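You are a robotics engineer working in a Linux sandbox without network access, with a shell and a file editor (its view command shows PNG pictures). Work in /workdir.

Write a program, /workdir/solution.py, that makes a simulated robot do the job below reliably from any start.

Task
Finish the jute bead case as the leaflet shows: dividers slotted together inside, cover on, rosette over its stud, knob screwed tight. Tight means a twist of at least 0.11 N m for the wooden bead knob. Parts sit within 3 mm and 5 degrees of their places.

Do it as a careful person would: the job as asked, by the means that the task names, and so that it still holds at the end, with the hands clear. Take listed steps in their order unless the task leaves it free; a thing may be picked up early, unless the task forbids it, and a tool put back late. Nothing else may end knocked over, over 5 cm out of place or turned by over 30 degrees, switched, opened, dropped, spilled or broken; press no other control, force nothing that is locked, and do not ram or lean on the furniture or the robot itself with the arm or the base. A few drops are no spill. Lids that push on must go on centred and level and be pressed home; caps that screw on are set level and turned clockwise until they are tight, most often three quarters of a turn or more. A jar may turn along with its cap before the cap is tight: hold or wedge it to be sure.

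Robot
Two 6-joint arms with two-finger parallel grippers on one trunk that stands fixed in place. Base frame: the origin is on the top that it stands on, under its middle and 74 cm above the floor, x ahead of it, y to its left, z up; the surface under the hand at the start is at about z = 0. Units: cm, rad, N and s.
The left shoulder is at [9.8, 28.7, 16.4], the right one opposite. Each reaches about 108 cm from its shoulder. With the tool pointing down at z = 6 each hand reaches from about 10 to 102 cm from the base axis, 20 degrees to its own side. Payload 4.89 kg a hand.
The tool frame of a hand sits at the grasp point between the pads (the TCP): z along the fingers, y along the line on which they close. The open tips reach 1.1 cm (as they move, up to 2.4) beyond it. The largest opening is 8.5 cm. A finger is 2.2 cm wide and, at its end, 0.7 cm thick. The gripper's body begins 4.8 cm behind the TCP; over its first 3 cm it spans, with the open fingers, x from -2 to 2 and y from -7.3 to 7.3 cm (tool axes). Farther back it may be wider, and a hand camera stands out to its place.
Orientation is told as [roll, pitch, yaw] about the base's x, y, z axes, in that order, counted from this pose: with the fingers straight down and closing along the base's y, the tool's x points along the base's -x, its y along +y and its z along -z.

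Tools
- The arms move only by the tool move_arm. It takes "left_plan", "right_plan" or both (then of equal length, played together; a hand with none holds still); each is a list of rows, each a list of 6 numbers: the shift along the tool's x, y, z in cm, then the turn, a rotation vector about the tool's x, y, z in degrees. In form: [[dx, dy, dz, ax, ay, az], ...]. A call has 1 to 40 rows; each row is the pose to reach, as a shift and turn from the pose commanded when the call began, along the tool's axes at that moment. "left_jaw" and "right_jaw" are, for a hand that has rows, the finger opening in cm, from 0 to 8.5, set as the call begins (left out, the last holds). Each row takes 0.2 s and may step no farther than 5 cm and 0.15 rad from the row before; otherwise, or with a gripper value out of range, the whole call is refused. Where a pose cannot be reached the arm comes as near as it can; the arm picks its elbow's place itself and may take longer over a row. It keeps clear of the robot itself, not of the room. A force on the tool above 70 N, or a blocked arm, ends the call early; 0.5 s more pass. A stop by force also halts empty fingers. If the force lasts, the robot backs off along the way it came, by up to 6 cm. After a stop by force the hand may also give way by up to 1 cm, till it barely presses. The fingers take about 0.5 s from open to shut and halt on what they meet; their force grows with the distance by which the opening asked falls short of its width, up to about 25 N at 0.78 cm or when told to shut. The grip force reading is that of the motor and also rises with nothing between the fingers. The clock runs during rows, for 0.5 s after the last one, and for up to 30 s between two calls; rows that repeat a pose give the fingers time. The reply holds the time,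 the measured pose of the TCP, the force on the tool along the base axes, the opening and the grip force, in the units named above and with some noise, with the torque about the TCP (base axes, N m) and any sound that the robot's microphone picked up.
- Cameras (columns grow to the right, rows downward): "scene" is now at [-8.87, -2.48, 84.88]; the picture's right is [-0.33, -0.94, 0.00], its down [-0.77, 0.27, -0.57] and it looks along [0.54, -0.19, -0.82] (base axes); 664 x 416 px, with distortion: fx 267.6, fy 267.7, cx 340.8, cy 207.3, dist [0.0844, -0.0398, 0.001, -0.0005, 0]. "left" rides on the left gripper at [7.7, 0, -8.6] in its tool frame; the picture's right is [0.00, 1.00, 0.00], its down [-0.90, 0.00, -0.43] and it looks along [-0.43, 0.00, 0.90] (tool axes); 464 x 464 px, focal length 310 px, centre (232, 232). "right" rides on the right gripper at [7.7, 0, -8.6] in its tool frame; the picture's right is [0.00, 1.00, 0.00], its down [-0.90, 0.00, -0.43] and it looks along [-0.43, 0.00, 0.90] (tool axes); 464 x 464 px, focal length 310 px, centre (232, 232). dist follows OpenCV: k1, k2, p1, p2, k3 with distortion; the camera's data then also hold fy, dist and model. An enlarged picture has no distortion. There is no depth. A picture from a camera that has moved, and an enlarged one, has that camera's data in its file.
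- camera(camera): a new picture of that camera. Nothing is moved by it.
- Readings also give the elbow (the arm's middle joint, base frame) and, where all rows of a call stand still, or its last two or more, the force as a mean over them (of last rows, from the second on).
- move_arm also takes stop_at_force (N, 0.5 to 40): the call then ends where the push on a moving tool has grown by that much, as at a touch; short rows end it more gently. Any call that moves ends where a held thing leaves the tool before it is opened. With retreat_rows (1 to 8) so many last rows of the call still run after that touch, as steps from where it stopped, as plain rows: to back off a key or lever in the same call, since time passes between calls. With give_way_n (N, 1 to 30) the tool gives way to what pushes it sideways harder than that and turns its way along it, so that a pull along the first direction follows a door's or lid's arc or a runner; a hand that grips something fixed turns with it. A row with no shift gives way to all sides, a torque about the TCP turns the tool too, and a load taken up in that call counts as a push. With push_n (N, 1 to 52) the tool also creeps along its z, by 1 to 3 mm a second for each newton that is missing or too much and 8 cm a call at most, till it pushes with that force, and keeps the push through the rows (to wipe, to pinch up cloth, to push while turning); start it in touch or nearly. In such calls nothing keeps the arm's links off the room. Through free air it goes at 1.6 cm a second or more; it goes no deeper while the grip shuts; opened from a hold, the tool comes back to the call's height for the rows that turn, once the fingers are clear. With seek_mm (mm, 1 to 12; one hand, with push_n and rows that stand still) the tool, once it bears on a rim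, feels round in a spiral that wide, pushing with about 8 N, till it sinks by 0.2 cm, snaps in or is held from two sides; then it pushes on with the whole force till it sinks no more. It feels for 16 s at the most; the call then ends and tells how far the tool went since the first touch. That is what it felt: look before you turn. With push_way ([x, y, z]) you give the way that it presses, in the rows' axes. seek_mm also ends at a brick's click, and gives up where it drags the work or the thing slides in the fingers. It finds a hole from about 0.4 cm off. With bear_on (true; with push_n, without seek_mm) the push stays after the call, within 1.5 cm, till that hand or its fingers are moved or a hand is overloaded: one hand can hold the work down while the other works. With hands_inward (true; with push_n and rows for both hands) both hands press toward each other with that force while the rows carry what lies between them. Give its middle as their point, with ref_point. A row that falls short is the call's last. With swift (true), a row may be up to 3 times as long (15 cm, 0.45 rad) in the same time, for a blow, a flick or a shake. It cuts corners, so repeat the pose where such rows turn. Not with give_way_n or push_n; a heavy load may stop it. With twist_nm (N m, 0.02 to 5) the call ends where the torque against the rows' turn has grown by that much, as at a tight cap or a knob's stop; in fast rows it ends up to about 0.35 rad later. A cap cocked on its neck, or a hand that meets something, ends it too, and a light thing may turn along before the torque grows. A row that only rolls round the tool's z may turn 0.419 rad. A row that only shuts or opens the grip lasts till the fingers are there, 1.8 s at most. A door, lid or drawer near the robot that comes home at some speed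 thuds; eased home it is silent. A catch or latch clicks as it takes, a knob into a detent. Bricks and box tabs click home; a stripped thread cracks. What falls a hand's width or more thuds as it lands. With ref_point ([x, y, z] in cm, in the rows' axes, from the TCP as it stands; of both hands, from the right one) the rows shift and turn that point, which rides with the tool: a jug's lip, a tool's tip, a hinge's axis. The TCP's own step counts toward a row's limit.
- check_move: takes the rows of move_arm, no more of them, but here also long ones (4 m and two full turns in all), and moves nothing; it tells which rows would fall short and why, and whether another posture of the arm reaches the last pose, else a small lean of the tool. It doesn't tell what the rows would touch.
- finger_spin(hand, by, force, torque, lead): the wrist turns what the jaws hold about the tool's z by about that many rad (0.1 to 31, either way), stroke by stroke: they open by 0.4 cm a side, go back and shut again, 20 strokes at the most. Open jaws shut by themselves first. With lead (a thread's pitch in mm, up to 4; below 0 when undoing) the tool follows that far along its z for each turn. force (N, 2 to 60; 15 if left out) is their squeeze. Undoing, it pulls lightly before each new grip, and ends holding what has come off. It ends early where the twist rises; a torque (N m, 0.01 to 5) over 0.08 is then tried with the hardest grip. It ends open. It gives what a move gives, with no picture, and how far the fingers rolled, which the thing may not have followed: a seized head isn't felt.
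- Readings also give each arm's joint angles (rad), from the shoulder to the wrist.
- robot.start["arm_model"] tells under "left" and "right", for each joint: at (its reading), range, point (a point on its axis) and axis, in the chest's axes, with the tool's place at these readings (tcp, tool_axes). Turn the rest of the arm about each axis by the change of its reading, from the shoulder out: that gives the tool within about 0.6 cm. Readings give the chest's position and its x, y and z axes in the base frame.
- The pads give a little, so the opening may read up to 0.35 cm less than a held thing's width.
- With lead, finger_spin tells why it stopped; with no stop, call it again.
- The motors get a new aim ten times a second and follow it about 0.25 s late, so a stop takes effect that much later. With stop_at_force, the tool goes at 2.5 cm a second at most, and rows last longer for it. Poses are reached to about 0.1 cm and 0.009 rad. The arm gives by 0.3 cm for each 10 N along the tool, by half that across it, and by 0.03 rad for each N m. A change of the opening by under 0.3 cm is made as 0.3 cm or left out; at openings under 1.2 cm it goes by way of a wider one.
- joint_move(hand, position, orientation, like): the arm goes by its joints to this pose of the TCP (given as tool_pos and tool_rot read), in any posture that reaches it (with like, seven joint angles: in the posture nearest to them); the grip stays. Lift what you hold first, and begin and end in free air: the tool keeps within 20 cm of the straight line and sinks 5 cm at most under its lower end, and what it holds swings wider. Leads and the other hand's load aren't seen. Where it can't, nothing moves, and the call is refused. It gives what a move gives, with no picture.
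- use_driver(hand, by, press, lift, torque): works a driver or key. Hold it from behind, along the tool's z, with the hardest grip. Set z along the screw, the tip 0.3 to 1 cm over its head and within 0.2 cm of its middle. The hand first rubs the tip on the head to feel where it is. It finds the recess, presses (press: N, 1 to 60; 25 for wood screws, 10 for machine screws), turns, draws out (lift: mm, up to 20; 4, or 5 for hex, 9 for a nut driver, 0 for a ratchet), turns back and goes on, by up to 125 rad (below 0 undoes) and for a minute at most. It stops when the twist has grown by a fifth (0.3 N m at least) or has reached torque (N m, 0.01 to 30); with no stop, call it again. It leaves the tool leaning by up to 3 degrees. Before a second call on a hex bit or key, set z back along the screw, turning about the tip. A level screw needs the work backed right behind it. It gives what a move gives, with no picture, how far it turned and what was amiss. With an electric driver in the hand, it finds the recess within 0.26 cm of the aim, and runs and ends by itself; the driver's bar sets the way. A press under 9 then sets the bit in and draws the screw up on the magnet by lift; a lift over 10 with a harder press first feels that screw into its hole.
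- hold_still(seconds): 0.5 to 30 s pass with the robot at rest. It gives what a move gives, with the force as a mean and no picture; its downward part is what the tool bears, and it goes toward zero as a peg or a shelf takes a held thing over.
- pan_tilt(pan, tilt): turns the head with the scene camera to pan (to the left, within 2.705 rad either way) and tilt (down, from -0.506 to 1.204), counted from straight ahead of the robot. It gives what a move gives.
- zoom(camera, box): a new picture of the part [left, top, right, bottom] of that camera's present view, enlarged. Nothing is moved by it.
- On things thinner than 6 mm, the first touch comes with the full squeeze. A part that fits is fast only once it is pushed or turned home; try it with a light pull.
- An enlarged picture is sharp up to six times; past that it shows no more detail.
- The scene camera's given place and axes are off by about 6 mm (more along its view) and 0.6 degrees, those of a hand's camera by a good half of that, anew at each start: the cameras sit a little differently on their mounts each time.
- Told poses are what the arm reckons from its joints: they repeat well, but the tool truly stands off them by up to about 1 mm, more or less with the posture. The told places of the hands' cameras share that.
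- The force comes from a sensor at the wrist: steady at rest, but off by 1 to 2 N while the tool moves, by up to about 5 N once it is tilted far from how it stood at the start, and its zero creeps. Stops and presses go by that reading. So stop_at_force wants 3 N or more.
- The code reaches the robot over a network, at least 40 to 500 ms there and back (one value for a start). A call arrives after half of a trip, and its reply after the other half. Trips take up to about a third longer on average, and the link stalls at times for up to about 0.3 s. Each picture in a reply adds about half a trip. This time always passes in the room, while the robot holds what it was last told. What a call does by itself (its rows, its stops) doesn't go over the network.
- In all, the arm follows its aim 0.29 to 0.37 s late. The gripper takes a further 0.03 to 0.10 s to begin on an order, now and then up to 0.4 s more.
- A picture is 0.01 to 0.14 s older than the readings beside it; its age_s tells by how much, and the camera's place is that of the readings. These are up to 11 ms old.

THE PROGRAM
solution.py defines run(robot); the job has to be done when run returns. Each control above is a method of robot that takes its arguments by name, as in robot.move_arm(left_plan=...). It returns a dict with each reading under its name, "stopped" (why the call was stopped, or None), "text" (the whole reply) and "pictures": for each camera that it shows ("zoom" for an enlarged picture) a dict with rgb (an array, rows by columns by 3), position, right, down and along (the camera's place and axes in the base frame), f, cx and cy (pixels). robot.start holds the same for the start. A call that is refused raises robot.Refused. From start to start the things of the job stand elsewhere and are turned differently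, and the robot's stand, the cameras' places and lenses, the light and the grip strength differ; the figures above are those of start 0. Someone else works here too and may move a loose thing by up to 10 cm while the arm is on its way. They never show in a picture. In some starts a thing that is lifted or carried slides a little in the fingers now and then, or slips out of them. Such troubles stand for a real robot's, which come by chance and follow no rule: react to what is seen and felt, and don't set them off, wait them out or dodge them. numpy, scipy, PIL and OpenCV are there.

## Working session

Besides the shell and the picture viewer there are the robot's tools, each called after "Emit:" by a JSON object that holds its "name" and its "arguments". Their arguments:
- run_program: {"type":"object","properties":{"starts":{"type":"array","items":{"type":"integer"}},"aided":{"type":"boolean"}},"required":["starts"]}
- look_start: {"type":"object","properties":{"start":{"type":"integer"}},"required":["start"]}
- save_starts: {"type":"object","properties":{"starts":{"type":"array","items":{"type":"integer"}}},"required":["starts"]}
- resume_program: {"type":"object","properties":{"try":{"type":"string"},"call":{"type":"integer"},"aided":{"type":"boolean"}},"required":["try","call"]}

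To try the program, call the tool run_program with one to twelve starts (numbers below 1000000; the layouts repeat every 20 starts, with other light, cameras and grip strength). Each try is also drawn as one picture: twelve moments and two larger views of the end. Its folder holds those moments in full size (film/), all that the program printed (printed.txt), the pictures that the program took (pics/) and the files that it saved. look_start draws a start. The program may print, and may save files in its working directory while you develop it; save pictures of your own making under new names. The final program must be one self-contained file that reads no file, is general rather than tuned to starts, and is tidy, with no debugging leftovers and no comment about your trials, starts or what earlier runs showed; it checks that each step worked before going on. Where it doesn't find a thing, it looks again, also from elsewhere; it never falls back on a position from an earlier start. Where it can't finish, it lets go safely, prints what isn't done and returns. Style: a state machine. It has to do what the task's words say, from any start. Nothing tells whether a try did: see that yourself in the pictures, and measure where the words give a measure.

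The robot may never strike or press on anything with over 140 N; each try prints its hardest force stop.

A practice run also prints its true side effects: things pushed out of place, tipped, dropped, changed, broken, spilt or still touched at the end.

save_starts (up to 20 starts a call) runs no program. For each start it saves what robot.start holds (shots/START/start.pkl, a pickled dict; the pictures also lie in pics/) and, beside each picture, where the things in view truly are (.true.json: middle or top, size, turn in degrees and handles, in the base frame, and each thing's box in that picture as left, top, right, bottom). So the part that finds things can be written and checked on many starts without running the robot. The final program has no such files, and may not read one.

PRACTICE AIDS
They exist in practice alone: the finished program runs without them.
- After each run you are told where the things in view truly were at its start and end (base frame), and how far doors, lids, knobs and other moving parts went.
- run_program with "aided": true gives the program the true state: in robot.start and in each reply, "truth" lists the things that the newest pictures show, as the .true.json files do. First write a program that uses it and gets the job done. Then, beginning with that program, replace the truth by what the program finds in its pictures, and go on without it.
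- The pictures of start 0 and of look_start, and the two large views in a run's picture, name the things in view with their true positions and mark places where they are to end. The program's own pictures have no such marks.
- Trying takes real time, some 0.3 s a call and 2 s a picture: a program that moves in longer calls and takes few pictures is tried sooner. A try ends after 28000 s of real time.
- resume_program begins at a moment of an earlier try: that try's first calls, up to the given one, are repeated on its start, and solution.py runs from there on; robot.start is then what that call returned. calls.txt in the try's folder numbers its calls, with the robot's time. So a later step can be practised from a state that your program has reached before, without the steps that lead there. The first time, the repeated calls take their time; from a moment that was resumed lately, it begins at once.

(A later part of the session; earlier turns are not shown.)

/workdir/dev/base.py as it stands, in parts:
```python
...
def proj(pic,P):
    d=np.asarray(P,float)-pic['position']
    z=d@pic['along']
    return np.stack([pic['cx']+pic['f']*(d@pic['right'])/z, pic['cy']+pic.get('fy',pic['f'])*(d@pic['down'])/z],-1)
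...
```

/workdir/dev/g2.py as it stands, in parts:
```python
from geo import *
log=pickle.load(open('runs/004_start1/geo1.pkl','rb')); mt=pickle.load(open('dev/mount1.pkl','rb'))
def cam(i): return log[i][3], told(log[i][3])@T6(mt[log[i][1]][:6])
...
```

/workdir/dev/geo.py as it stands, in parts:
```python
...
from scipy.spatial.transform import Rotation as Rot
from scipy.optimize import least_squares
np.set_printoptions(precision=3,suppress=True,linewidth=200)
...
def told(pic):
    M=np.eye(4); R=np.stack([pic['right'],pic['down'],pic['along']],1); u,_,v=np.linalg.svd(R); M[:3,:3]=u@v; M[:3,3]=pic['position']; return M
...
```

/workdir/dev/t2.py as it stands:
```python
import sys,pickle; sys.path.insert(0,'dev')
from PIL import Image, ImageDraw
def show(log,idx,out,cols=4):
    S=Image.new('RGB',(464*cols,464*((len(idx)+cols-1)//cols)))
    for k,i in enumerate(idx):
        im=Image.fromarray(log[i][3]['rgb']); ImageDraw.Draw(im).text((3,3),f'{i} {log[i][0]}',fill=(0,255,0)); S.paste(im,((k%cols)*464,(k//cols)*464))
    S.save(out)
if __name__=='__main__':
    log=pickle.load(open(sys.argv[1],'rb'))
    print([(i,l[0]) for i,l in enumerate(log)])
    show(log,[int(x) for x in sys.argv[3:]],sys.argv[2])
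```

```bash
cd /workdir && grep -v "^go right" runs/012_start7/log.txt | tail -28 | cut -c1-330; python3 dev/t2.py runs/012_start7/log.pkl pics/a.png 4 6 8 10 12 14 15 16 18 22 23 24
```

```text
go left [19.05 11.98  2.98] -> [19.08 11.96  2.97] err [ 0.   -0.06  0.13] F [-0.9, 0.0, 0.6] T [0.0, -0.15, -0.01] w 0.0 26.5 None t 92.4 []
[]
go left [19.05 11.98 10.98] -> [19.09 11.97 10.97] err [ 0.   -0.06  0.13] F [-1.0, 1.0, -0.7] T [-0.14, -0.16, 0.0] w 0.0 26.9 None t 94.2 []
   truth [('long card', [19.1, 12.0, 0.2], 90.0, 90, [14.8, 0.3, 3.8]), ('long card', [32.5, 14.5, 2.8], 0.0, 0, [14.8, 0.3, 3.8]), ('short car', [32.5, 20.0, 2.8], 0.0, 0, [9.8, 0.3, 3.8]), ('short car', [32.5, 25.5, 2.8], 0.0, 0, [9.8, 0.3, 3.8]), ('short car', [32.5, 31.0, 2.8], 0.0, 0, [9.8, 0.3, 3.8])]
go left [19.05 11.98  3.18] -> [19.   12.04  3.21] err [ 0.12  0.52 -0.39] F [-0.3, 0.1, -0.2] T [-0.01, -0.06, -0.01] w 0.0 26.5 None t 95.9 []
go left [19.05 11.98  3.18] -> [19.05 11.97  3.21] err [ 0.   -0.11  0.07] F [-0.6, 0.7, 0.0] T [-0.1, -0.09, -0.01] w 5.04 0.1 None t 97.4 []
go left [19.05 11.98 14.98] -> [19.03 11.97 14.92] err [ 0.   -0.11  0.07] F [-0.7, 0.4, 0.1] T [-0.05, -0.1, -0.01] w 5.04 0.2 None t 99.0 []
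   truth [('long card', [19.1, 12.0, 0.2], 90.0, 90, [14.8, 0.3, 3.8]), ('long card', [32.5, 14.5, 2.8], 0.0, 0, [14.8, 0.3, 3.8]), ('short car', [32.5, 20.0, 2.8], 0.0, 0, [9.8, 0.3, 3.8]), ('short car', [32.5, 25.5, 2.8], 0.0, 0, [9.8, 0.3, 3.8]), ('short car', [32.5, 31.0, 2.8], 0.0, 0, [9.8, 0.3, 3.8])]
go left [32.5 20.  12. ] -> [32.48 20.   11.99] err [0.11 0.   0.11] F [-1.1, 0.6, 0.3] T [-0.09, -0.18, -0.02] w 2.04 0.1 None t 102.9 []
go left [32.5 20.   5.5] -> [32.53 19.95  5.49] err [0.11 0.   0.17] F [-1.2, 0.7, 0.1] T [-0.09, -0.18, -0.01] w 2.04 0.0 None t 104.8 []
go left [32.5 20.   5.5] -> [32.53 19.97  5.49] err [-0.4   0.   -0.29] F [-0.5, 1.0, 0.3] T [-0.01, -0.14, 0.02] w 0.27 27.2 None t 106.4 []
go left [32.5 20.  12. ] -> [32.38 20.08 12.03] err [0.11 0.11 0.17] F [-1.3, 0.7, 0.0] T [-0.1, -0.21, -0.02] w 0.27 28.3 None t 107.8 []
go left [20 26 12] -> [20.06 26.02 11.98] err [-0.11 -0.02 -0.22] F [-0.6, -0.7, -0.2] T [0.08, -0.06, -0.06] w 0.27 27.7 None t 111.2 []
go left [20.  26.   5.2] -> [20.02 25.98  5.15] err [-0.11 -0.02 -0.33] F [-1.0, -0.7, -0.4] T [0.1, -0.09, -0.06] w 0.27 27.9 None t 113.1 []
go left [20.  26.   5.2] -> [20.02 25.98  5.24] err [ 0.4  -0.13  0.41] F [-1.0, -0.7, -0.2] T [0.07, -0.11, -0.07] w 5.04 0.0 None t 114.7 []
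go left [20 26 16] -> [20.01 26.09 15.98] err [-0.11 -0.13 -0.22] F [-1.4, -0.5, -0.8] T [0.05, -0.15, -0.06] w 5.04 0.0 None t 116.3 []
go left [20 26 16] -> [20.06 25.95 16.04] err [-0.29  0.4   0.07] F [-0.5, 0.9, -0.2] T [-0.14, -0.09, -0.01] w 5.04 0.0 None t 118.2 []
   truth [('long card', [19.1, 12.0, 0.2], 90.0, 90, [14.8, 0.3, 3.8]), ('long card', [32.5, 14.5, 2.8], 0.0, 0, [14.8, 0.3, 3.8]), ('short car', [20.0, 26.0, 0.6], 90.0, 74, [9.8, 0.3, 3.8]), ('short car', [32.5, 25.5, 2.8], 0.0, 0, [9.8, 0.3, 3.8]), ('short car', [32.5, 31.0, 2.8], 0.0, 0, [9.8, 0.3, 3.8])]
go left [20. 26.  8.] -> [19.95 26.06  7.97] err [ 0.23 -0.11  0.07] F [-0.6, 0.4, -0.1] T [-0.05, -0.1, -0.01] w 5.04 0.0 None t 119.9 []
go left [20.   26.    2.35] -> [19.98 26.07  6.46] err [ 0.23 -0.11  0.07] F [-1.1, 0.4, 0.4] T [-0.06, -0.17, 0.0] w 5.04 0.1 None t 121.3 []
go left [19.98 26.07  6.46] -> [19.98 26.08  6.46] err [-0.29 -0.11  0.13] F [-0.9, 0.4, -0.4] T [-0.04, -0.14, -0.01] w 0.0 25.8 None t 123.2 []
[]
go left [19.98 26.07 14.46] -> [19.99 26.03 14.41] err [ 0.23 -0.11  0.13] F [-1.3, 0.4, -0.2] T [-0.04, -0.21, -0.02] w 0.0 25.2 None t 124.9 []
   truth [('long card', [19.1, 12.0, 0.2], 90.0, 90, [14.8, 0.3, 3.8]), ('long card', [32.5, 14.5, 2.8], 0.0, 0, [14.8, 0.3, 3.8]), ('short car', [20.0, 26.0, 0.6], 90.0, 74, [9.8, 0.3, 3.8]), ('short car', [32.5, 25.5, 2.8], 0.0, 0, [9.8, 0.3, 3.8]), ('short car', [32.5, 31.0, 2.8], 0.0, 0, [9.8, 0.3, 3.8])]
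go left [19.98 26.07  6.66] -> [19.96 26.04  6.7 ] err [-0.11  0.23 -0.22] F [-1.2, 0.5, 0.7] T [-0.08, -0.18, 0.0] w 0.0 26.0 None t 126.8 []
go left [19.98 26.07  6.66] -> [19.94 26.12  6.7 ] err [-0.11  0.11 -0.22] F [-1.1, 0.2, 0.7] T [-0.04, -0.18, 0.0] w 5.01 0.0 None t 128.2 []
go left [19.98 26.07 18.46] -> [19.94 26.02 18.41] err [ 0.23 -0.11  0.3 ] F [-1.8, 0.3, 0.1] T [-0.04, -0.25, -0.02] w 5.01 0.0 None t 129.9 []
   truth [('long card', [19.1, 12.0, 0.2], 90.0, 90, [14.8, 0.3, 3.8]), ('long card', [32.5, 14.5, 2.8], 0.0, 0, [14.8, 0.3, 3.8]), ('short car', [20.0, 26.0, 0.6], 90.0, 74, [9.8, 0.3, 3.8]), ('short car', [32.5, 25.5, 2.8], 0.0, 0, [9.8, 0.3, 3.8]), ('short car', [32.5, 31.0, 2.8], 0.0, 0, [9.8, 0.3, 3.8])]
[(0, 'case'), (1, 'case'), (2, 'case'), (3, 'knob'), (4, 'knobz'), (5, 'knob'), (6, 'knobz'), (7, 'knob'), (8, 'knobz'), (9, 'knob'), (10, 'knobz'), (11, 'knob'), (12, 'knobz'), (13, 'knob'), (14, 'knobz'), (15, 'grip'), (16, 'gripz'), (17, 'grip'), (18, 'gripz'), (19, 'grip'), (20, 'gripz'), (21, 'grip'), (22, 'gripz'), (23, 'grip'), (24, 'gripz'), (25, 'flat'), (26, 'pinch'), (27, 'pinch'), (28, 'pinch'), (29, 'flat'), (30, 'pinch'), (31, 'pinch'), (32, 'pinch')]
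```

View /workdir/pics/a.png

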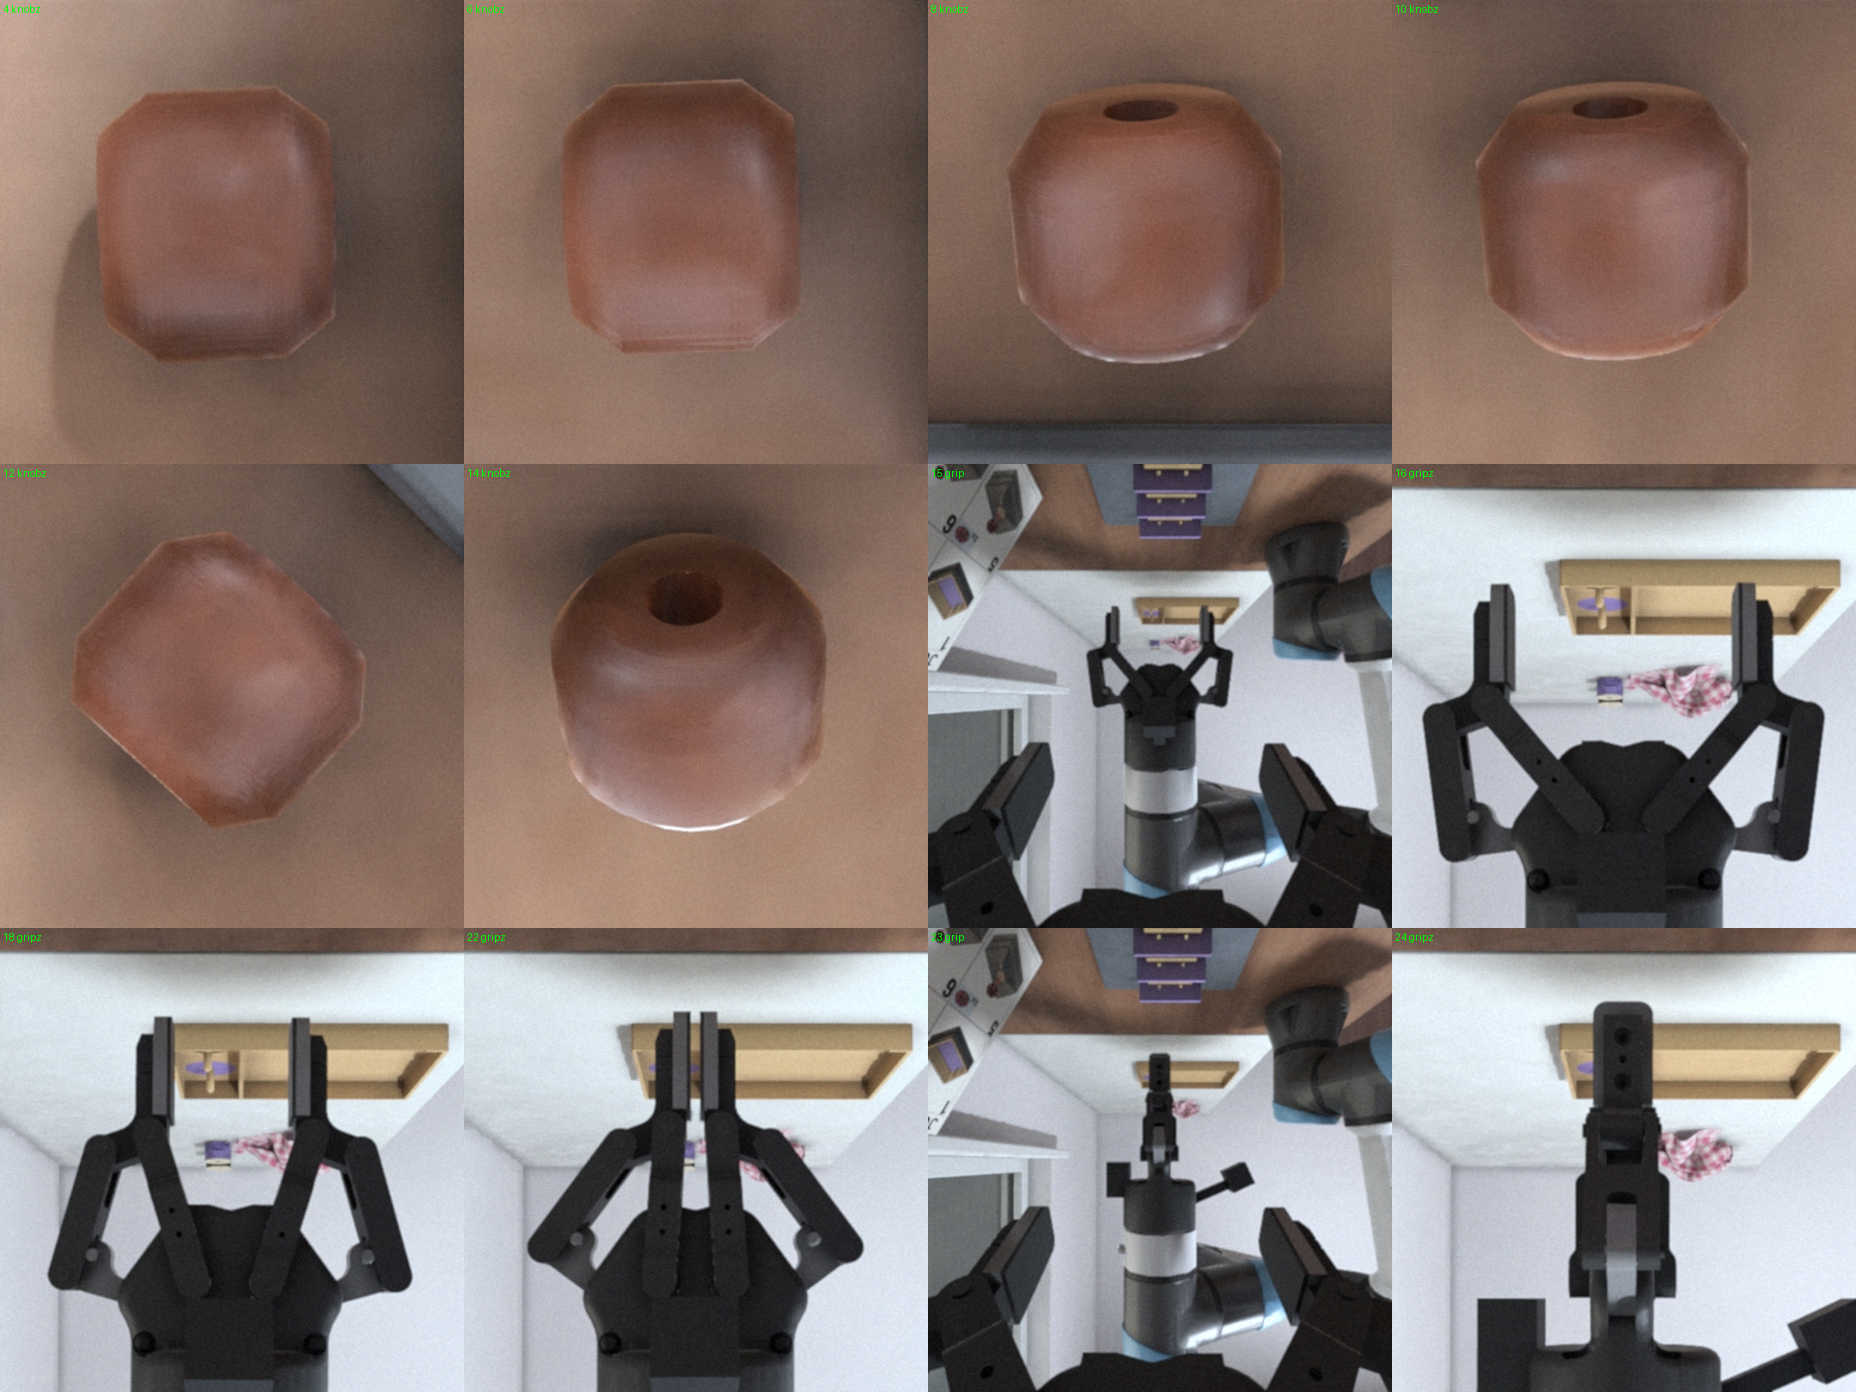

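```bash
mkdir -p /workdir/dev/src && cd /workdir/dev/src && cat > 10_geometry.py <<'E'
"""Finish the jute bead case: dividers, cover, rosette and knob, in the leaflet's order.

Parts are found by fitting edge models to the hand cameras' pictures. A state machine takes
each part through find, grasp, carry, align, insert and check, and goes back to an earlier
state whenever a picture or a reading shows that a step has not worked.

Lengths are in cm. A pose is a 4 x 4 matrix; a box is the matrix that maps the cube
[-1, 1]^3 onto it. Most functions take stacks of them.
"""
import itertools
from dataclasses import dataclass, field

import cv2
import numpy as np
from numpy.linalg import inv, norm
from scipy.optimize import least_squares
from scipy.spatial.transform import Rotation

X, Y, Z = np.eye(3)
CUBE = np.array(list(itertools.product((-1.0, 1.0), repeat=3)))


# ------------------------------------------------------------------------------- geometry

def unit(v):
    return v / np.maximum(norm(v, axis=-1, keepdims=True), 1e-9)


def frame(position=(0, 0, 0), axes=np.eye(3)):
    position, axes = np.asarray(position, float), np.asarray(axes, float)
    pose = np.zeros(np.broadcast_shapes(position.shape[:-1], axes.shape[:-2]) + (4, 4))
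    pose[..., :3, :3], pose[..., :3, 3], pose[..., 3, 3] = axes, position, 1
    return pose


def shift(x=0.0, y=0.0, z=0.0):
    return frame(np.stack(np.broadcast_arrays(x, y, z), -1))


def rotation(vector):
    matrices = Rotation.from_rotvec(np.reshape(vector, (-1, 3))).as_matrix()
    return matrices.reshape(np.shape(vector)[:-1] + (3, 3))


def turn(axis, degrees):
    return frame(axes=rotation(np.multiply.outer(np.radians(degrees), axis)))


def from_step(step):
    """The pose that a shift and a rotation vector lead to."""
    return frame(step[..., :3], rotation(step[..., 3:]))


def to_step(pose):
    vector = Rotation.from_matrix(pose[..., :3, :3].reshape(-1, 3, 3)).as_rotvec()
    return np.concatenate([pose[..., :3, 3], vector.reshape(pose.shape[:-2] + (3,))], -1)


def swing(a, b):
    """The rotation vector that turns direction a into direction b the short way."""
    axis = np.cross(a, b)
    angle = np.arctan2(norm(axis, axis=-1), np.sum(a * b, -1))
    return unit(axis + 1e-8 * X) * angle[..., None]


def degrees_between(a, b):
    return np.degrees(np.arccos(np.clip(np.sum(unit(a) * unit(b), -1), -1, 1)))


def carry(pose, points):
    return points @ np.swapaxes(pose[..., :3, :3], -1, -2) + pose[..., None, :3, 3]


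def combos(*ranges):
    return np.array(list(itertools.product(*ranges)), float).T


def box(x, y, z):
    limits = np.sort(np.array([x, y, z], float))
    return frame(limits.mean(1), np.diag(np.diff(limits)[:, 0] / 2))


def beam(a, b, radius):
    """A box round the link from a to b."""
    along = unit(b - a)
    side = unit(np.cross(along, Z + 1e-3 * X))
    half = norm(b - a, axis=-1, keepdims=True) / 2 + radius
    axes = np.stack([along * half, side * radius, np.cross(along, side) * radius], -1)
    return frame((a + b) / 2, axes)


def clearance(movers, obstacles, horizon=2.0):
    """The least gap between each set of boxes (N, K) and the obstacles (J) or (N, J)."""
    def bounds(boxes):
        return boxes[..., :3, 3], np.abs(boxes[..., :3, :3]).sum(-1)

    obstacles = np.broadcast_to(obstacles, (len(movers),) + obstacles.shape[-3:])
    (mid_a, half_a), (mid_b, half_b) = bounds(movers[:, :, None]), bounds(obstacles[:, None])
    n, k, j = np.nonzero((np.abs(mid_a - mid_b) < half_a + half_b + horizon).all(-1))
    a, b = np.swapaxes(movers[n, k, :3, :3], 1, 2), np.swapaxes(obstacles[n, j, :3, :3], 1, 2)
    crossed = np.cross(a[:, :, None], b[:, None]).reshape(-1, 9, 3)
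    axes = unit(np.concatenate([a, b, crossed], 1))
    apart = np.abs(axes @ (movers[n, k, :3, 3:] - obstacles[n, j, :3, 3:]))[..., 0]
    reach = np.abs(axes @ np.swapaxes(np.concatenate([a, b], 1), 1, 2)).sum(-1)
    gaps = np.where(norm(axes, axis=-1) > 0.5, apart - reach, -np.inf).max(1, initial=-np.inf)
    least = np.full(len(movers), horizon)
    np.minimum.at(least, n, gaps)
    return least


def ray_depth(origin, rays, solid):
    """How many ray lengths from the origin each ray meets the box; inf where it misses."""
    back = inv(solid)
    start, rays = back[:3, :3] @ origin + back[:3, 3], rays @ back[:3, :3].T
    rays = np.where(np.abs(rays) < 1e-9, 1e-9, rays)
    middle, half = -start / rays, 1 / np.abs(rays)
    near, far = (middle - half).max(-1), (middle + half).min(-1)
    return np.where((near < far) & (near > 0), near, np.inf)

E
cat > 20_vision.py <<'E'

# --------------------------------------------------------------------------------- vision

@dataclass(eq=False)
class Shape:
    """What can be seen of a thing, and the room that it takes.

    A row of edges holds a point, the edge's direction, the normals of the two faces that
    meet there, and 1 where the edge shows only as part of the outline. shading tells how
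    much a change of brightness counts as an edge beside a change of colour.
    """
    edges: np.ndarray
    boxes: np.ndarray
    shading: float = 1.0

    @property
    def radius(self):
        return norm(self.edges[:, :3], axis=1).max()

    def showing(self, eyes):
        """Which edges face each of these eyes, given in the shape's own frame."""
        points, first, second = self.edges[:, :3], self.edges[:, 6:9], self.edges[:, 9:12]
        a = eyes @ first.T > np.sum(points * first, 1)
        b = eyes @ second.T > np.sum(points * second, 1)
        return np.where(self.edges[:, 12] > 0, a ^ b, a | b)


def edge_rows(points, direction, first, second, outline=False):
    columns = np.broadcast_arrays(points, direction, first, second)
    return np.hstack([*columns, np.full((len(points), 1), float(outline))])


def line(a, b, first, second, spacing=0.5, outline=False):
    a, b = np.asarray(a, float), np.asarray(b, float)
    count = max(2, round(norm(b - a) / spacing))
    points = a + np.outer((np.arange(count) + 0.5) / count, b - a)
    return edge_rows(points, unit(b - a), first, second, outline)


def rectangle(length, width, z, corner, face=Z, outline=False, spacing=0.7):
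    """The four sides without their corners; as an outline, between the face and the sides."""
    rows = []
    for out, along, far, half in ((X, Y, length, width), (Y, X, width, length)):
        for side in (out, -out):
            middle, span = side * far / 2 + Z * z, along * (half / 2 - corner)
            rows.append(line(middle - span, middle + span, face, side if outline else face,
                             spacing, outline))
    return np.vstack(rows)


def ring(radius, z, first=(0, 1), second=(0, 1), outline=False, count=32):
    """A circle round the z axis; the faces' normals are given as (outward, upward)."""
    out = turn(Z, np.arange(count) * 360 / count)[:, :3, 0]
    return edge_rows(out * radius + Z * z, np.cross(Z, out), out * first[0] + Z * first[1],
                     out * second[0] + Z * second[1], outline)


def lathe(profile, spacing=0.2, count=32):
    """The outline of a turned body, whose profile runs from the bottom to the top."""
    profile = np.array(profile, float)
    normals = unit(np.diff(profile, axis=0)[:, ::-1] * (1, -1))
    rows = [ring(*corner, before, after, True, count)
            for corner, before, after in zip(profile[1:], normals, normals[1:]) if corner[0]]
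    for low, high, normal in zip(profile, profile[1:], normals):
        if abs(normal[1]) < 0.95:
            for angle in np.arange(count) * 360 / count:
                before, out, after = turn(Z, angle + np.arange(-1, 2) * 180 / count)[:, :3, 0]
                rows.append(line(out * low[0] + Z * low[1], out * high[0] + Z * high[1],
                                 before * normal[0] + Z * normal[1],
                                 after * normal[0] + Z * normal[1], spacing, True))
    return np.vstack(rows)


class EdgeMap:
    """A picture's edges, with the nearest one for every pixel and direction."""
    BINS = 12

    def __init__(self, colours, shading):
        image = cv2.GaussianBlur(colours * np.float32([shading, 1, 1]), (0, 0), 1.0)
        gx, gy = cv2.Sobel(image, -1, 1, 0) / 8, cv2.Sobel(image, -1, 0, 1) / 8
        xx, xy, yy = (gx * gx).sum(2), (gx * gy).sum(2), (gy * gy).sum(2)
        angle = np.arctan2(2 * xy, xx - yy) / 2
        strength = np.sqrt((xx + yy + np.hypot(xx - yy, 2 * xy)) / 2)
        floor = np.clip(2.5 * np.percentile(strength, 25), 0.006, 0.03)
        dx, dy = (np.int16(np.minimum(strength / floor, 100) * 100 * f(angle))
                  for f in (np.cos, np.sin))
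        v, u = np.nonzero(cv2.Canny(dx, dy, 100, 220, L2gradient=True))
        self.angle = angle[v, u]
        across = np.stack([np.cos(self.angle), np.sin(self.angle)], 1)
        pixels = np.stack([u, v], 1)
        a, b, c = (sample(strength, pixels + k * across) for k in (-1, 0, 1))
        peak = np.clip((a - c) / np.minimum(2 * (a - 2 * b + c), -1e-9), -0.7, 0.7)
        self.points = np.vstack([pixels + across * peak[:, None], [1e4, 1e4]])
        self.weight = np.append(b / (b + 1.5 * floor), 0)
        self.nearest = np.empty((self.BINS,) + angle.shape, np.int32)
        self.clutter = np.empty((self.BINS,) + angle.shape, np.float32)
        for k in range(self.BINS):
            chosen = np.flatnonzero(np.abs(np.cos(self.angle - k * np.pi / self.BINS)) > 0.955)
            empty = np.ones(angle.shape, np.uint8)
            empty[v[chosen], u[chosen]] = 0
            _, labels = cv2.distanceTransformWithLabels(empty, cv2.DIST_L2, 5,
                                                        labelType=cv2.DIST_LABEL_PIXEL)
            self.nearest[k] = np.append(-1, chosen)[labels]
            self.clutter[k] = cv2.blur(np.float32(1 - empty), (21, 21))


def sample(image, pixels):
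    """The image's values at these fractional pixels."""
    return map_coordinates(image, pixels.T[::-1], order=1, mode="nearest")


class Shot:
    """A picture with its camera's pose."""

    def __init__(self, picture, mount=np.eye(4), screens=np.zeros((0, 4, 4))):
        axes = np.stack([picture[name] for name in ("right", "down", "along")], 1)
        self.told = frame(picture["position"], Rotation.from_matrix(axes).as_matrix())
        self.camera = self.told @ mount
        self.f, self.centre = picture["f"], np.array([picture["cx"], picture["cy"]]) - 0.5
        self.rgb = np.asarray(picture["rgb"])
        self.size = np.array(self.rgb.shape[1::-1])
        red, green, blue = np.log(self.rgb.astype(np.float32) + 24).transpose(2, 0, 1)
        self.colours = np.dstack([(red + green + blue) / 3, 2 * (red - green),
                                  (red + green) / 2 - blue])
        self.screens, self.maps = screens, {}
        self.depth = np.full(self.size[::-1] // 2 + 1, np.inf)

    @property
    def eye(self):
        return self.camera[:3, 3]

    def edge_map(self, shading):
        if shading not in self.maps:
            self.maps[shading] = EdgeMap(self.colours, shading)
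        return self.maps[shading]

    def project(self, points):
        local = (points - self.eye) @ self.camera[:3, :3]
        depth = np.maximum(local[..., 2], 1e-3)
        return local[..., :2] / depth[..., None] * self.f + self.centre, depth

    def rays(self, pixels):
        flat = (pixels - self.centre) / self.f
        return np.concatenate([flat, np.ones_like(flat[..., :1])], -1) @ self.camera[:3, :3].T

    def expect(self, boxes):
        """Note how far each line of sight runs before it meets a known thing or an arm."""
        height, width = self.depth.shape
        rays = self.rays(2.0 * np.dstack(np.meshgrid(np.arange(width), np.arange(height))))
        depth = np.full((height, width), 500, np.float32)
        for solid in np.concatenate([boxes, self.screens]):
            pixels, _ = self.project(carry(solid, CUBE))
            low = np.clip(pixels.min(0) / 2, 0, (width, height)).astype(int)
            high = np.clip(pixels.max(0) / 2 + 2, 0, (width, height)).astype(int)
            part = np.s_[low[1]:high[1], low[0]:high[0]]
            depth[part] = np.minimum(depth[part], ray_depth(self.eye, rays[part], solid))
        self.depth = cv2.erode(depth, np.ones((3, 3), np.uint8))
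        return self

    def sees(self, points):
        pixels, depth = self.project(points)
        inside = ((pixels > 2) & (pixels < self.size - 3)).all(-1)
        u, v = np.moveaxis(np.where(inside[..., None], pixels / 2 + 0.5, 0).astype(int), -1, 0)
        return inside & (depth < self.depth[v, u] + 0.5)

    def match(self, shape, poses, blur):
        """Pair the edges that would show at each pose with the nearest ones in the picture.

        Gives, for each pair: the pose's index, the edge's point, the direction across it,
        the gap that way in cm, how well it is matched, and how well it would be by chance.
        """
        eyes = np.einsum("nij,ni->nj", poses[:, :3, :3], self.eye - poses[:, :3, 3])
        n, s = np.nonzero(shape.showing(eyes))
        axes = poses[n, :3, :3]
        points = np.einsum("kij,kj->ki", axes, shape.edges[s, :3]) + poses[n, :3, 3]
        seen = self.sees(points)
        n, points = n[seen], points[seen]
        direction = np.einsum("kij,kj->ki", axes[seen], shape.edges[s[seen], 3:6])
        across = np.cross(unit(points - self.eye), direction)
        length = norm(across, axis=1)
        across = unit(across)
        pixels, depth = self.project(points)
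        normal = unit(across @ self.camera[:3, :2])
        edges = self.edge_map(shape.shading)
        k = np.rint(np.arctan2(normal[:, 1], normal[:, 0]) / np.pi * edges.BINS).astype(int)
        where = (k % edges.BINS, *np.rint(pixels.T[::-1]).astype(int))
        nearest = edges.nearest[where]
        offset = edges.points[nearest] - pixels
        gap = np.sum(offset * normal, 1)
        slack = np.maximum(blur * self.f / depth, 0.8)
        miss = gap ** 2 + np.maximum(np.sum(offset ** 2, 1) - gap ** 2 - 1, 0) / 4
        quality = edges.weight[nearest] / (1 + miss / slack ** 2 / 2) ** 2
        chance = 0.7 * (1 - np.exp(-2 * slack * edges.clutter[where]))
        return n, points, across, gap * depth / self.f, quality * length, chance * length, length


@dataclass
class Fit:
    pose: np.ndarray
    score: float
    support: float
    count: float
    information: np.ndarray


def scores(shape, shots, poses, blur):
    """The evidence for each pose, the share of its edges that is found, and their number."""
    totals = np.zeros((3, len(poses)))
    for shot, start in itertools.product(shots, range(0, len(poses), 1000)):
        n, *_, quality, chance, length = shot.match(shape, poses[start:start + 1000], blur)
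        for total, value in zip(totals, (quality - chance / 2 - 0.15 * length, quality, length)):
            total += np.bincount(n + start, value, len(poses))
    return totals[0], totals[1] / np.maximum(totals[2], 1), totals[2]


def settle(shape, shots, poses, anchors, spread, blur):
    """One Gauss-Newton step for each pose. spread ties it to its anchor, along its own axes."""
    stiffness = np.zeros((len(poses), 6, 6))
    pull = np.zeros((len(poses), 6))
    for shot in shots:
        n, points, across, gap, quality, _, _ = shot.match(shape, poses, blur)
        lever = np.cross(points - poses[n, :3, 3], across)
        rows = (np.stack([across, lever], 1) @ poses[n, :3, :3]).reshape(-1, 6)
        weighted = rows * (quality / (2 * blur + 0.05) ** 2)[:, None]
        for i, part in enumerate(np.split(np.arange(len(n)), np.searchsorted(n, range(1, len(poses))))):
            stiffness[i] += weighted[part].T @ rows[part]
            pull[i] += weighted[part].T @ gap[part]
    prior = 1 / np.square(spread)
    pull += prior * to_step(inv(poses) @ anchors)
    step = np.linalg.solve(stiffness + np.diag(prior), pull[..., None])[..., 0]
    return poses @ from_step(step), stiffness


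def best_fits(shape, shots, seeds, spread, blur, keep=40):
    """Fit the shape from the most promising seeds; the best fit comes first."""
    order = np.argsort(-scores(shape, shots, seeds, blur)[0])[:keep]
    poses = anchors = seeds[order]
    for blur in np.geomspace(blur, FINE, 4):
        for _ in range(3):
            poses, stiffness = settle(shape, shots, poses, anchors, spread, blur)
    score, support, count = scores(shape, shots, poses, FINE)
    return [Fit(poses[i], score[i], support[i], count[i], stiffness[i]) for i in np.argsort(-score)]


def fit_near(shape, shots, guess, spread, tries=600):
    """The best fit within about spread (three shifts, three turns in degrees) of the guess."""
    spread = np.concatenate([spread[:3], np.radians(spread[3:])])
    steps = np.random.default_rng(0).normal(size=(tries, 6)) * np.linspace(0, 1, tries)[:, None]
    blur = np.clip(0.2 * spread[:3].max(), 0.06, 0.25)
    return best_fits(shape, shots, guess @ from_step(steps * spread), spread, blur, 24)[0]

E
sed -i 's/^from scipy.optimize/from scipy.ndimage import map_coordinates\nfrom scipy.optimize/' 10_geometry.py
sed -i 's/^CUBE = .*/&\nFINE = 0.04  # how closely a found edge has to lie to a model edge/' 10_geometry.py
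cd /workdir && cat > dev/lib.py <<'E'
import sys,glob,pickle,time,types
sys.path.insert(0,'/workdir/dev')
def source(upto='99'):
    return ''.join(open(f).read() for f in sorted(glob.glob('/workdir/dev/src/*.py')) if f.split('/')[-1][:2]<=upto)
def load(g,upto='99'):
    open('/tmp/sol_dev.py','w').write(source(upto)); sys.path.insert(0,'/tmp')
    import sol_dev; g.update({k:v for k,v in vars(sol_dev).items() if not k.startswith('__')}); g['S']=sol_dev
    sol_dev.np.set_printoptions(precision=3,suppress=True,linewidth=200)
import numpy as np, cv2
def overlay(shot,items,edges=None,scale=1):
    im=cv2.resize(shot.rgb,None,fx=scale,fy=scale,interpolation=cv2.INTER_CUBIC)
    if edges is not None:
        e=shot.edge_map(edges)
        for (u,v),w in zip(e.points[:-1],e.weight): im[min(int((v+.5)*scale),im.shape[0]-1),min(int((u+.5)*scale),im.shape[1]-1)]=(0,int(255*w),255)
    for shape,pose in items:
        n,p,a,g,q,c,l=shot.match(shape,pose[None],0.04)
        for (u,v),qq in zip((shot.project(p)[0]+.5)*scale-.5,q/np.maximum(l,1e-6)): cv2.circle(im,(int(u*16),int(v*16)),22,(0,255,0) if qq>.3 else (255,0,0),-1,cv2.LINE_AA,4)
    return im
def save(ims,out,cols=4,size=None):
    if size: ims=[cv2.resize(i,(size,size*i.shape[0]//i.shape[1]),interpolation=cv2.INTER_AREA) for i in ims]
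    h=max(i.shape[0] for i in ims); w=max(i.shape[1] for i in ims)
    S=np.zeros((h*((len(ims)+cols-1)//cols),w*min(cols,len(ims)),3),np.uint8)
    for k,i in enumerate(ims): S[(k//cols)*h:(k//cols)*h+i.shape[0],(k%cols)*w:(k%cols)*w+i.shape[1]]=i
    cv2.imwrite(out,S[...,::-1])
E
cat > dev/v1.py <<'E'
from lib import *; load(globals(),'20')
a=pickle.load(open('runs/004_start1/geo1.pkl','rb')); b=pickle.load(open('runs/009_start1/log.pkl','rb')); c=pickle.load(open('runs/005_start1/log.pkl','rb')); d=pickle.load(open('runs/012_start7/log.pkl','rb'))
ims=[]
for l,sh in ((d[0],1),(d[10],.5),(d[4],.5),(b[13],.2),(a[26],.3),(a[28],1),(c[22],.3),(b[21],.5)):
    s=Shot(l[3]); t=time.time(); s.edge_map(sh); print(time.time()-t); ims.append(overlay(s,[],sh))
save(ims,'pics/a.png')
E
python3 dev/v1.py
```

```text
0.10765314102172852
0.061450958251953125
0.061337947845458984
0.0651712417602539
0.07184720039367676
0.07755446434020996
0.07057833671569824
0.07107090950012207
```

View /workdir/pics/a.png

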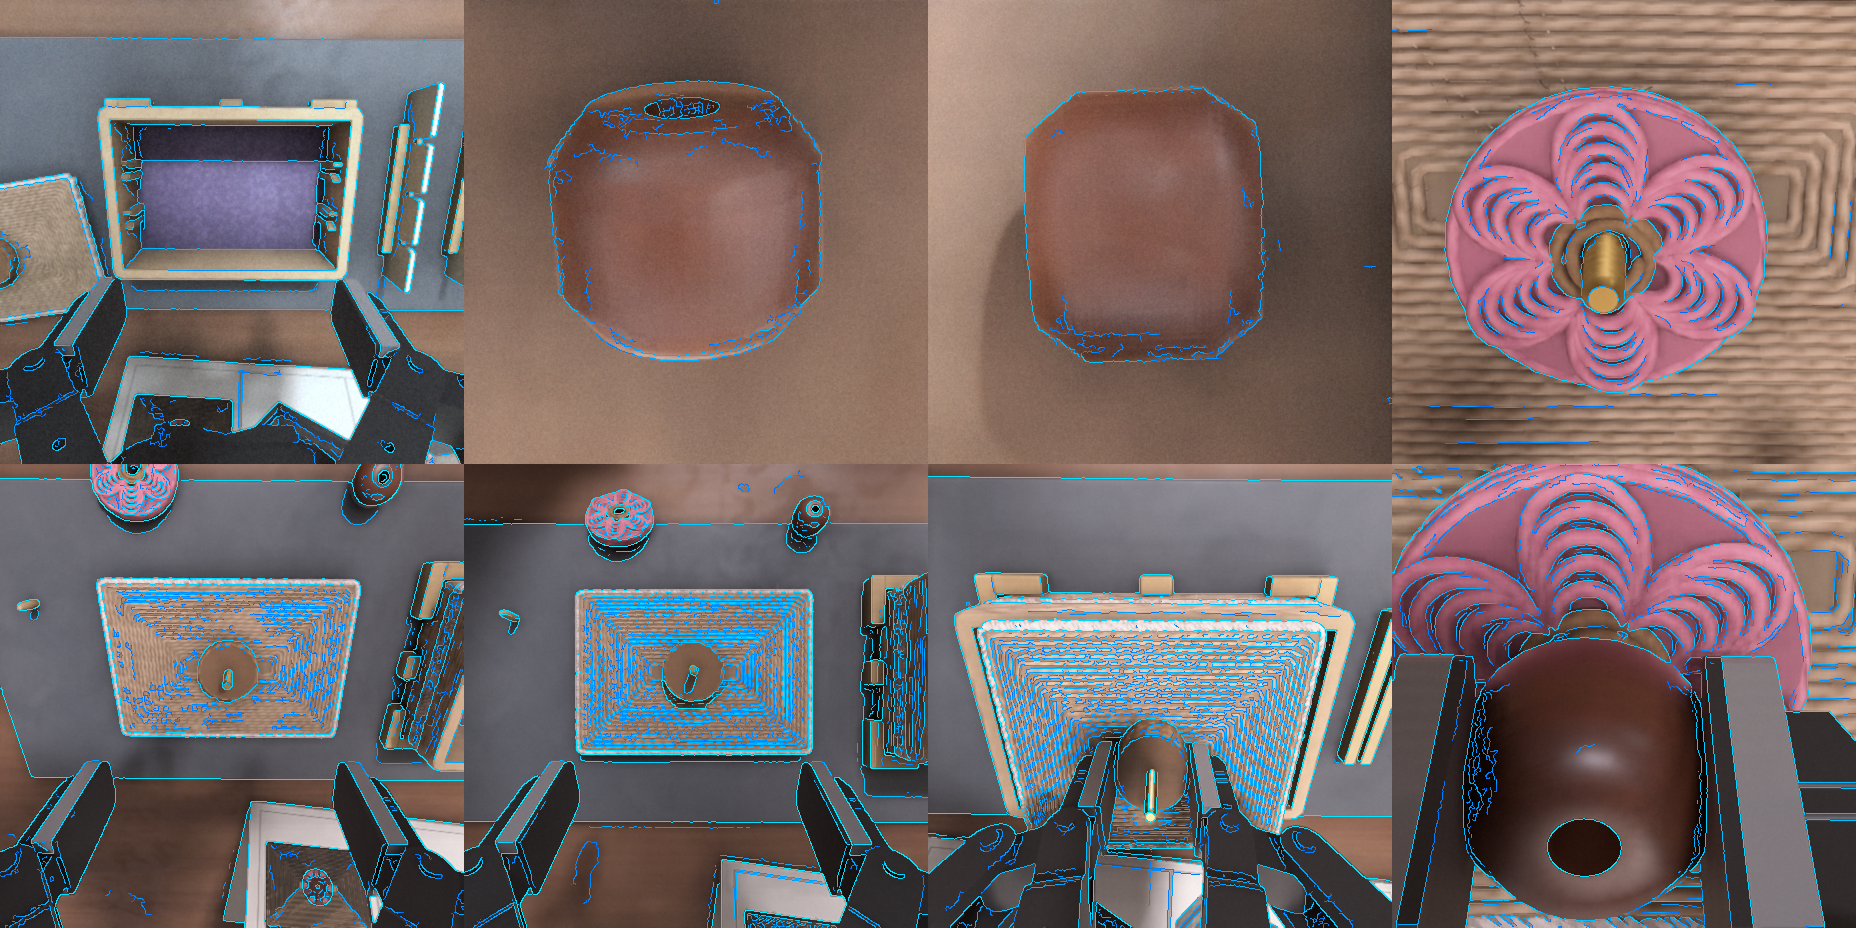

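```bash
cd /workdir && cat > dev/v2.py <<'E'
from lib import *; load(globals(),'20')
a=pickle.load(open('runs/004_start1/geo1.pkl','rb')); b=pickle.load(open('runs/009_start1/log.pkl','rb')); c=pickle.load(open('runs/005_start1/log.pkl','rb')); d=pickle.load(open('runs/012_start7/log.pkl','rb'))
NO=np.zeros((0,4,4))
CASE=Shape(np.vstack([rectangle(16.4,11.4,0,.7),rectangle(15,10,0,.3)]),NO)
def calib(pics,guess):
    shots=[Shot(p) for p in pics]; mount=np.eye(4); case=guess
    for spread in ([.8,.8,.8,1,1,1],[.1,.1,.1,.3,.3,.3]):
        for s in shots: s.camera=s.told@mount
        fits=[fit_near(CASE,[s],case,np.array(spread)) for s in shots]
        seen=[inv(s.camera)@f.pose for s,f in zip(shots,fits)]
        roots=[np.linalg.cholesky(f.information+1e-3*np.eye(6)).T for f in fits]
        def res(x):
            m=from_step(x[:6]); cs=guess@from_step(x[6:])
            return np.concatenate([r@to_step(inv(s.told@m@v)@cs) for s,v,r in zip(shots,seen,roots)]+[x/[.5,.5,.5,.01,.01,.01,2,2,.02,.002,.002,.1]])
        r=least_squares(res,np.zeros(12)); x=r.x; mount=from_step(x[:6]); case=guess@from_step(x[6:])
        print('mount',x[:3],np.degrees(x[3:6]),'case',x[6:9],np.degrees(x[9:]),'cost',round(r.cost,1),[round(f.support,2) for f in fits])
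    return mount
def tune(make,x0,groups,step=0.03,rounds=4,blur=.025):
    x=np.array(x0,float); poses=[g[1] for g in groups]; sp=np.array([.5,.5,.5,.3,.3,.3])
    def ev(x):
        sh=make(*x); tot=0; out=[]
        for (shots,_),p in zip(groups,poses):
            q=p[None]
            for _ in range(3): q,_=settle(sh,shots,q,p[None],sp,blur)
            s=scores(sh,shots,q,blur); tot+=s[1][0]*len(shots); out.append(q[0])
        return tot/sum(len(g[0]) for g in groups),out
    best,poses=ev(x)
    for r in range(rounds):
        for i in range(len(x)):
            for sg in (1,-1):
                while 1:
                    y=x.copy(); y[i]+=sg*step; s,o=ev(y)
                    if s>best: best,poses,x=s,o,y
                    else: break
        step*=.6
    print('dims',x,'support',round(best,3)); return x,poses
if __name__=='__main__':
    m7=calib([d[i][3] for i in range(3)],shift(32.5,-4.5,6.1)@turn(Z,90))
    m1=calib([a[i][3] for i in (21,22,24,25)],shift(32.5,.5,6.1)@turn(Z,90))
    l1=calib([a[i][3] for i in (8,9,12,13,15)],shift(32.5,.5,6.1)@turn(Z,90))
    pickle.dump((m7,m1,l1),open('dev/mounts.pkl','wb'))
    def knob(r0=.8,z1=-.55,r1=1.18,r2=1.18,z2=.55,r3=.8,h=1.,hole=.33):
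        return Shape(np.vstack([lathe([(0,-h),(r0,-h),(r1,z1),(r2,z2),(r3,h),(0,h)],.1,48),ring(hole,h),ring(hole,-h,(0,-1),(0,-1))]),NO,.5)
    seeds=frame([40.2,-46,1.15],rotation(swing(Z,unit(np.random.default_rng(0).normal(size=(1500,3))))))@from_step(np.random.default_rng(1).normal(size=(1500,6))*[.1,.1,.1,0,0,0])
    shots=[Shot(d[i][3],m7) for i in (4,6,8,10,12,14)]
    t=time.time(); f=best_fits(knob(),shots,seeds,np.array([.3,.3,.3,.3,.3,.3]),.15)[0]; print(time.time()-t,f.pose[:3,3],f.pose[:3,2],f.support)
    x,poses=tune(knob,[.8,-.55,1.18,1.18,.55,.8,1,.33],[([s],f.pose) for s in shots],blur=.015)
    ims=[overlay(s,[(knob(*x),p)]) for s,p in zip(shots,poses)]
    shots=[Shot(a[i][3],m1) for i in (38,40)]
    f=fit_near(knob(),shots,shift(21.7,-12.9,1.9),np.array([.2,.2,.2,5,5,5])); print(f.pose[:3,3],f.pose[:3,2],f.support)
    x,poses=tune(knob,x,[([s],f.pose) for s in shots],blur=.015)
    ims+=[overlay(s,[(knob(*x),p)]) for s,p in zip(shots,poses)]
    save(ims,'pics/a.png')
E
python3 dev/v2.py
```

```text
mount [ 0.128  0.137 -0.444] [-0.048 -0.083 -0.03 ] case [-0.014  0.012 -0.001] [-0.003  0.005 -0.173] cost 0.7 [np.float64(0.68), np.float64(0.69), np.float64(0.7)]
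mount [ 0.12   0.123 -0.446] [-0.083 -0.063 -0.024] case [-0.014  0.012 -0.001] [-0.001  0.001 -0.188] cost 0.6 [np.float64(0.68), np.float64(0.69), np.float64(0.7)]
mount [ 0.294 -0.415  0.306] [ 0.018 -0.03  -0.136] case [ 0.003 -0.017 -0.001] [ 0.024 -0.004 -0.121] cost 1.3 [np.float64(0.75), np.float64(0.77), np.float64(0.78), np.float64(0.83)]
mount [ 0.283 -0.406  0.305] [ 0.039 -0.008 -0.082] case [ 0.002 -0.017 -0.001] [ 0.014 -0.002 -0.173] cost 1.0 [np.float64(0.75), np.float64(0.77), np.float64(0.78), np.float64(0.84)]
mount [0.135 0.091 0.205] [-0.005 -0.035  0.041] case [ 0.02  -0.028  0.001] [ 0.014 -0.006 -0.347] cost 2.5 [np.float64(0.81), np.float64(0.72), np.float64(0.8), np.float64(0.79), np.float64(0.84)]
mount [0.133 0.095 0.206] [ 0.005 -0.029  0.047] case [ 0.02  -0.028  0.001] [ 0.012 -0.004 -0.364] cost 2.4 [np.float64(0.81), np.float64(0.72), np.float64(0.8), np.float64(0.79), np.float64(0.84)]
1.5125460624694824 [ 40.208 -46.017   1.156] [-0.048  0.999 -0.009] 0.531928868688028
dims [ 0.849 -0.562  1.191  1.18   0.561  0.86   1.     0.33 ] support 0.596
[ 21.717 -12.873   1.914] [-0.01  -0.029  1.   ] 0.7454034289355824
dims [ 0.781 -0.545  1.197  1.198  0.554  0.86   1.018  0.33 ] support 0.848
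```

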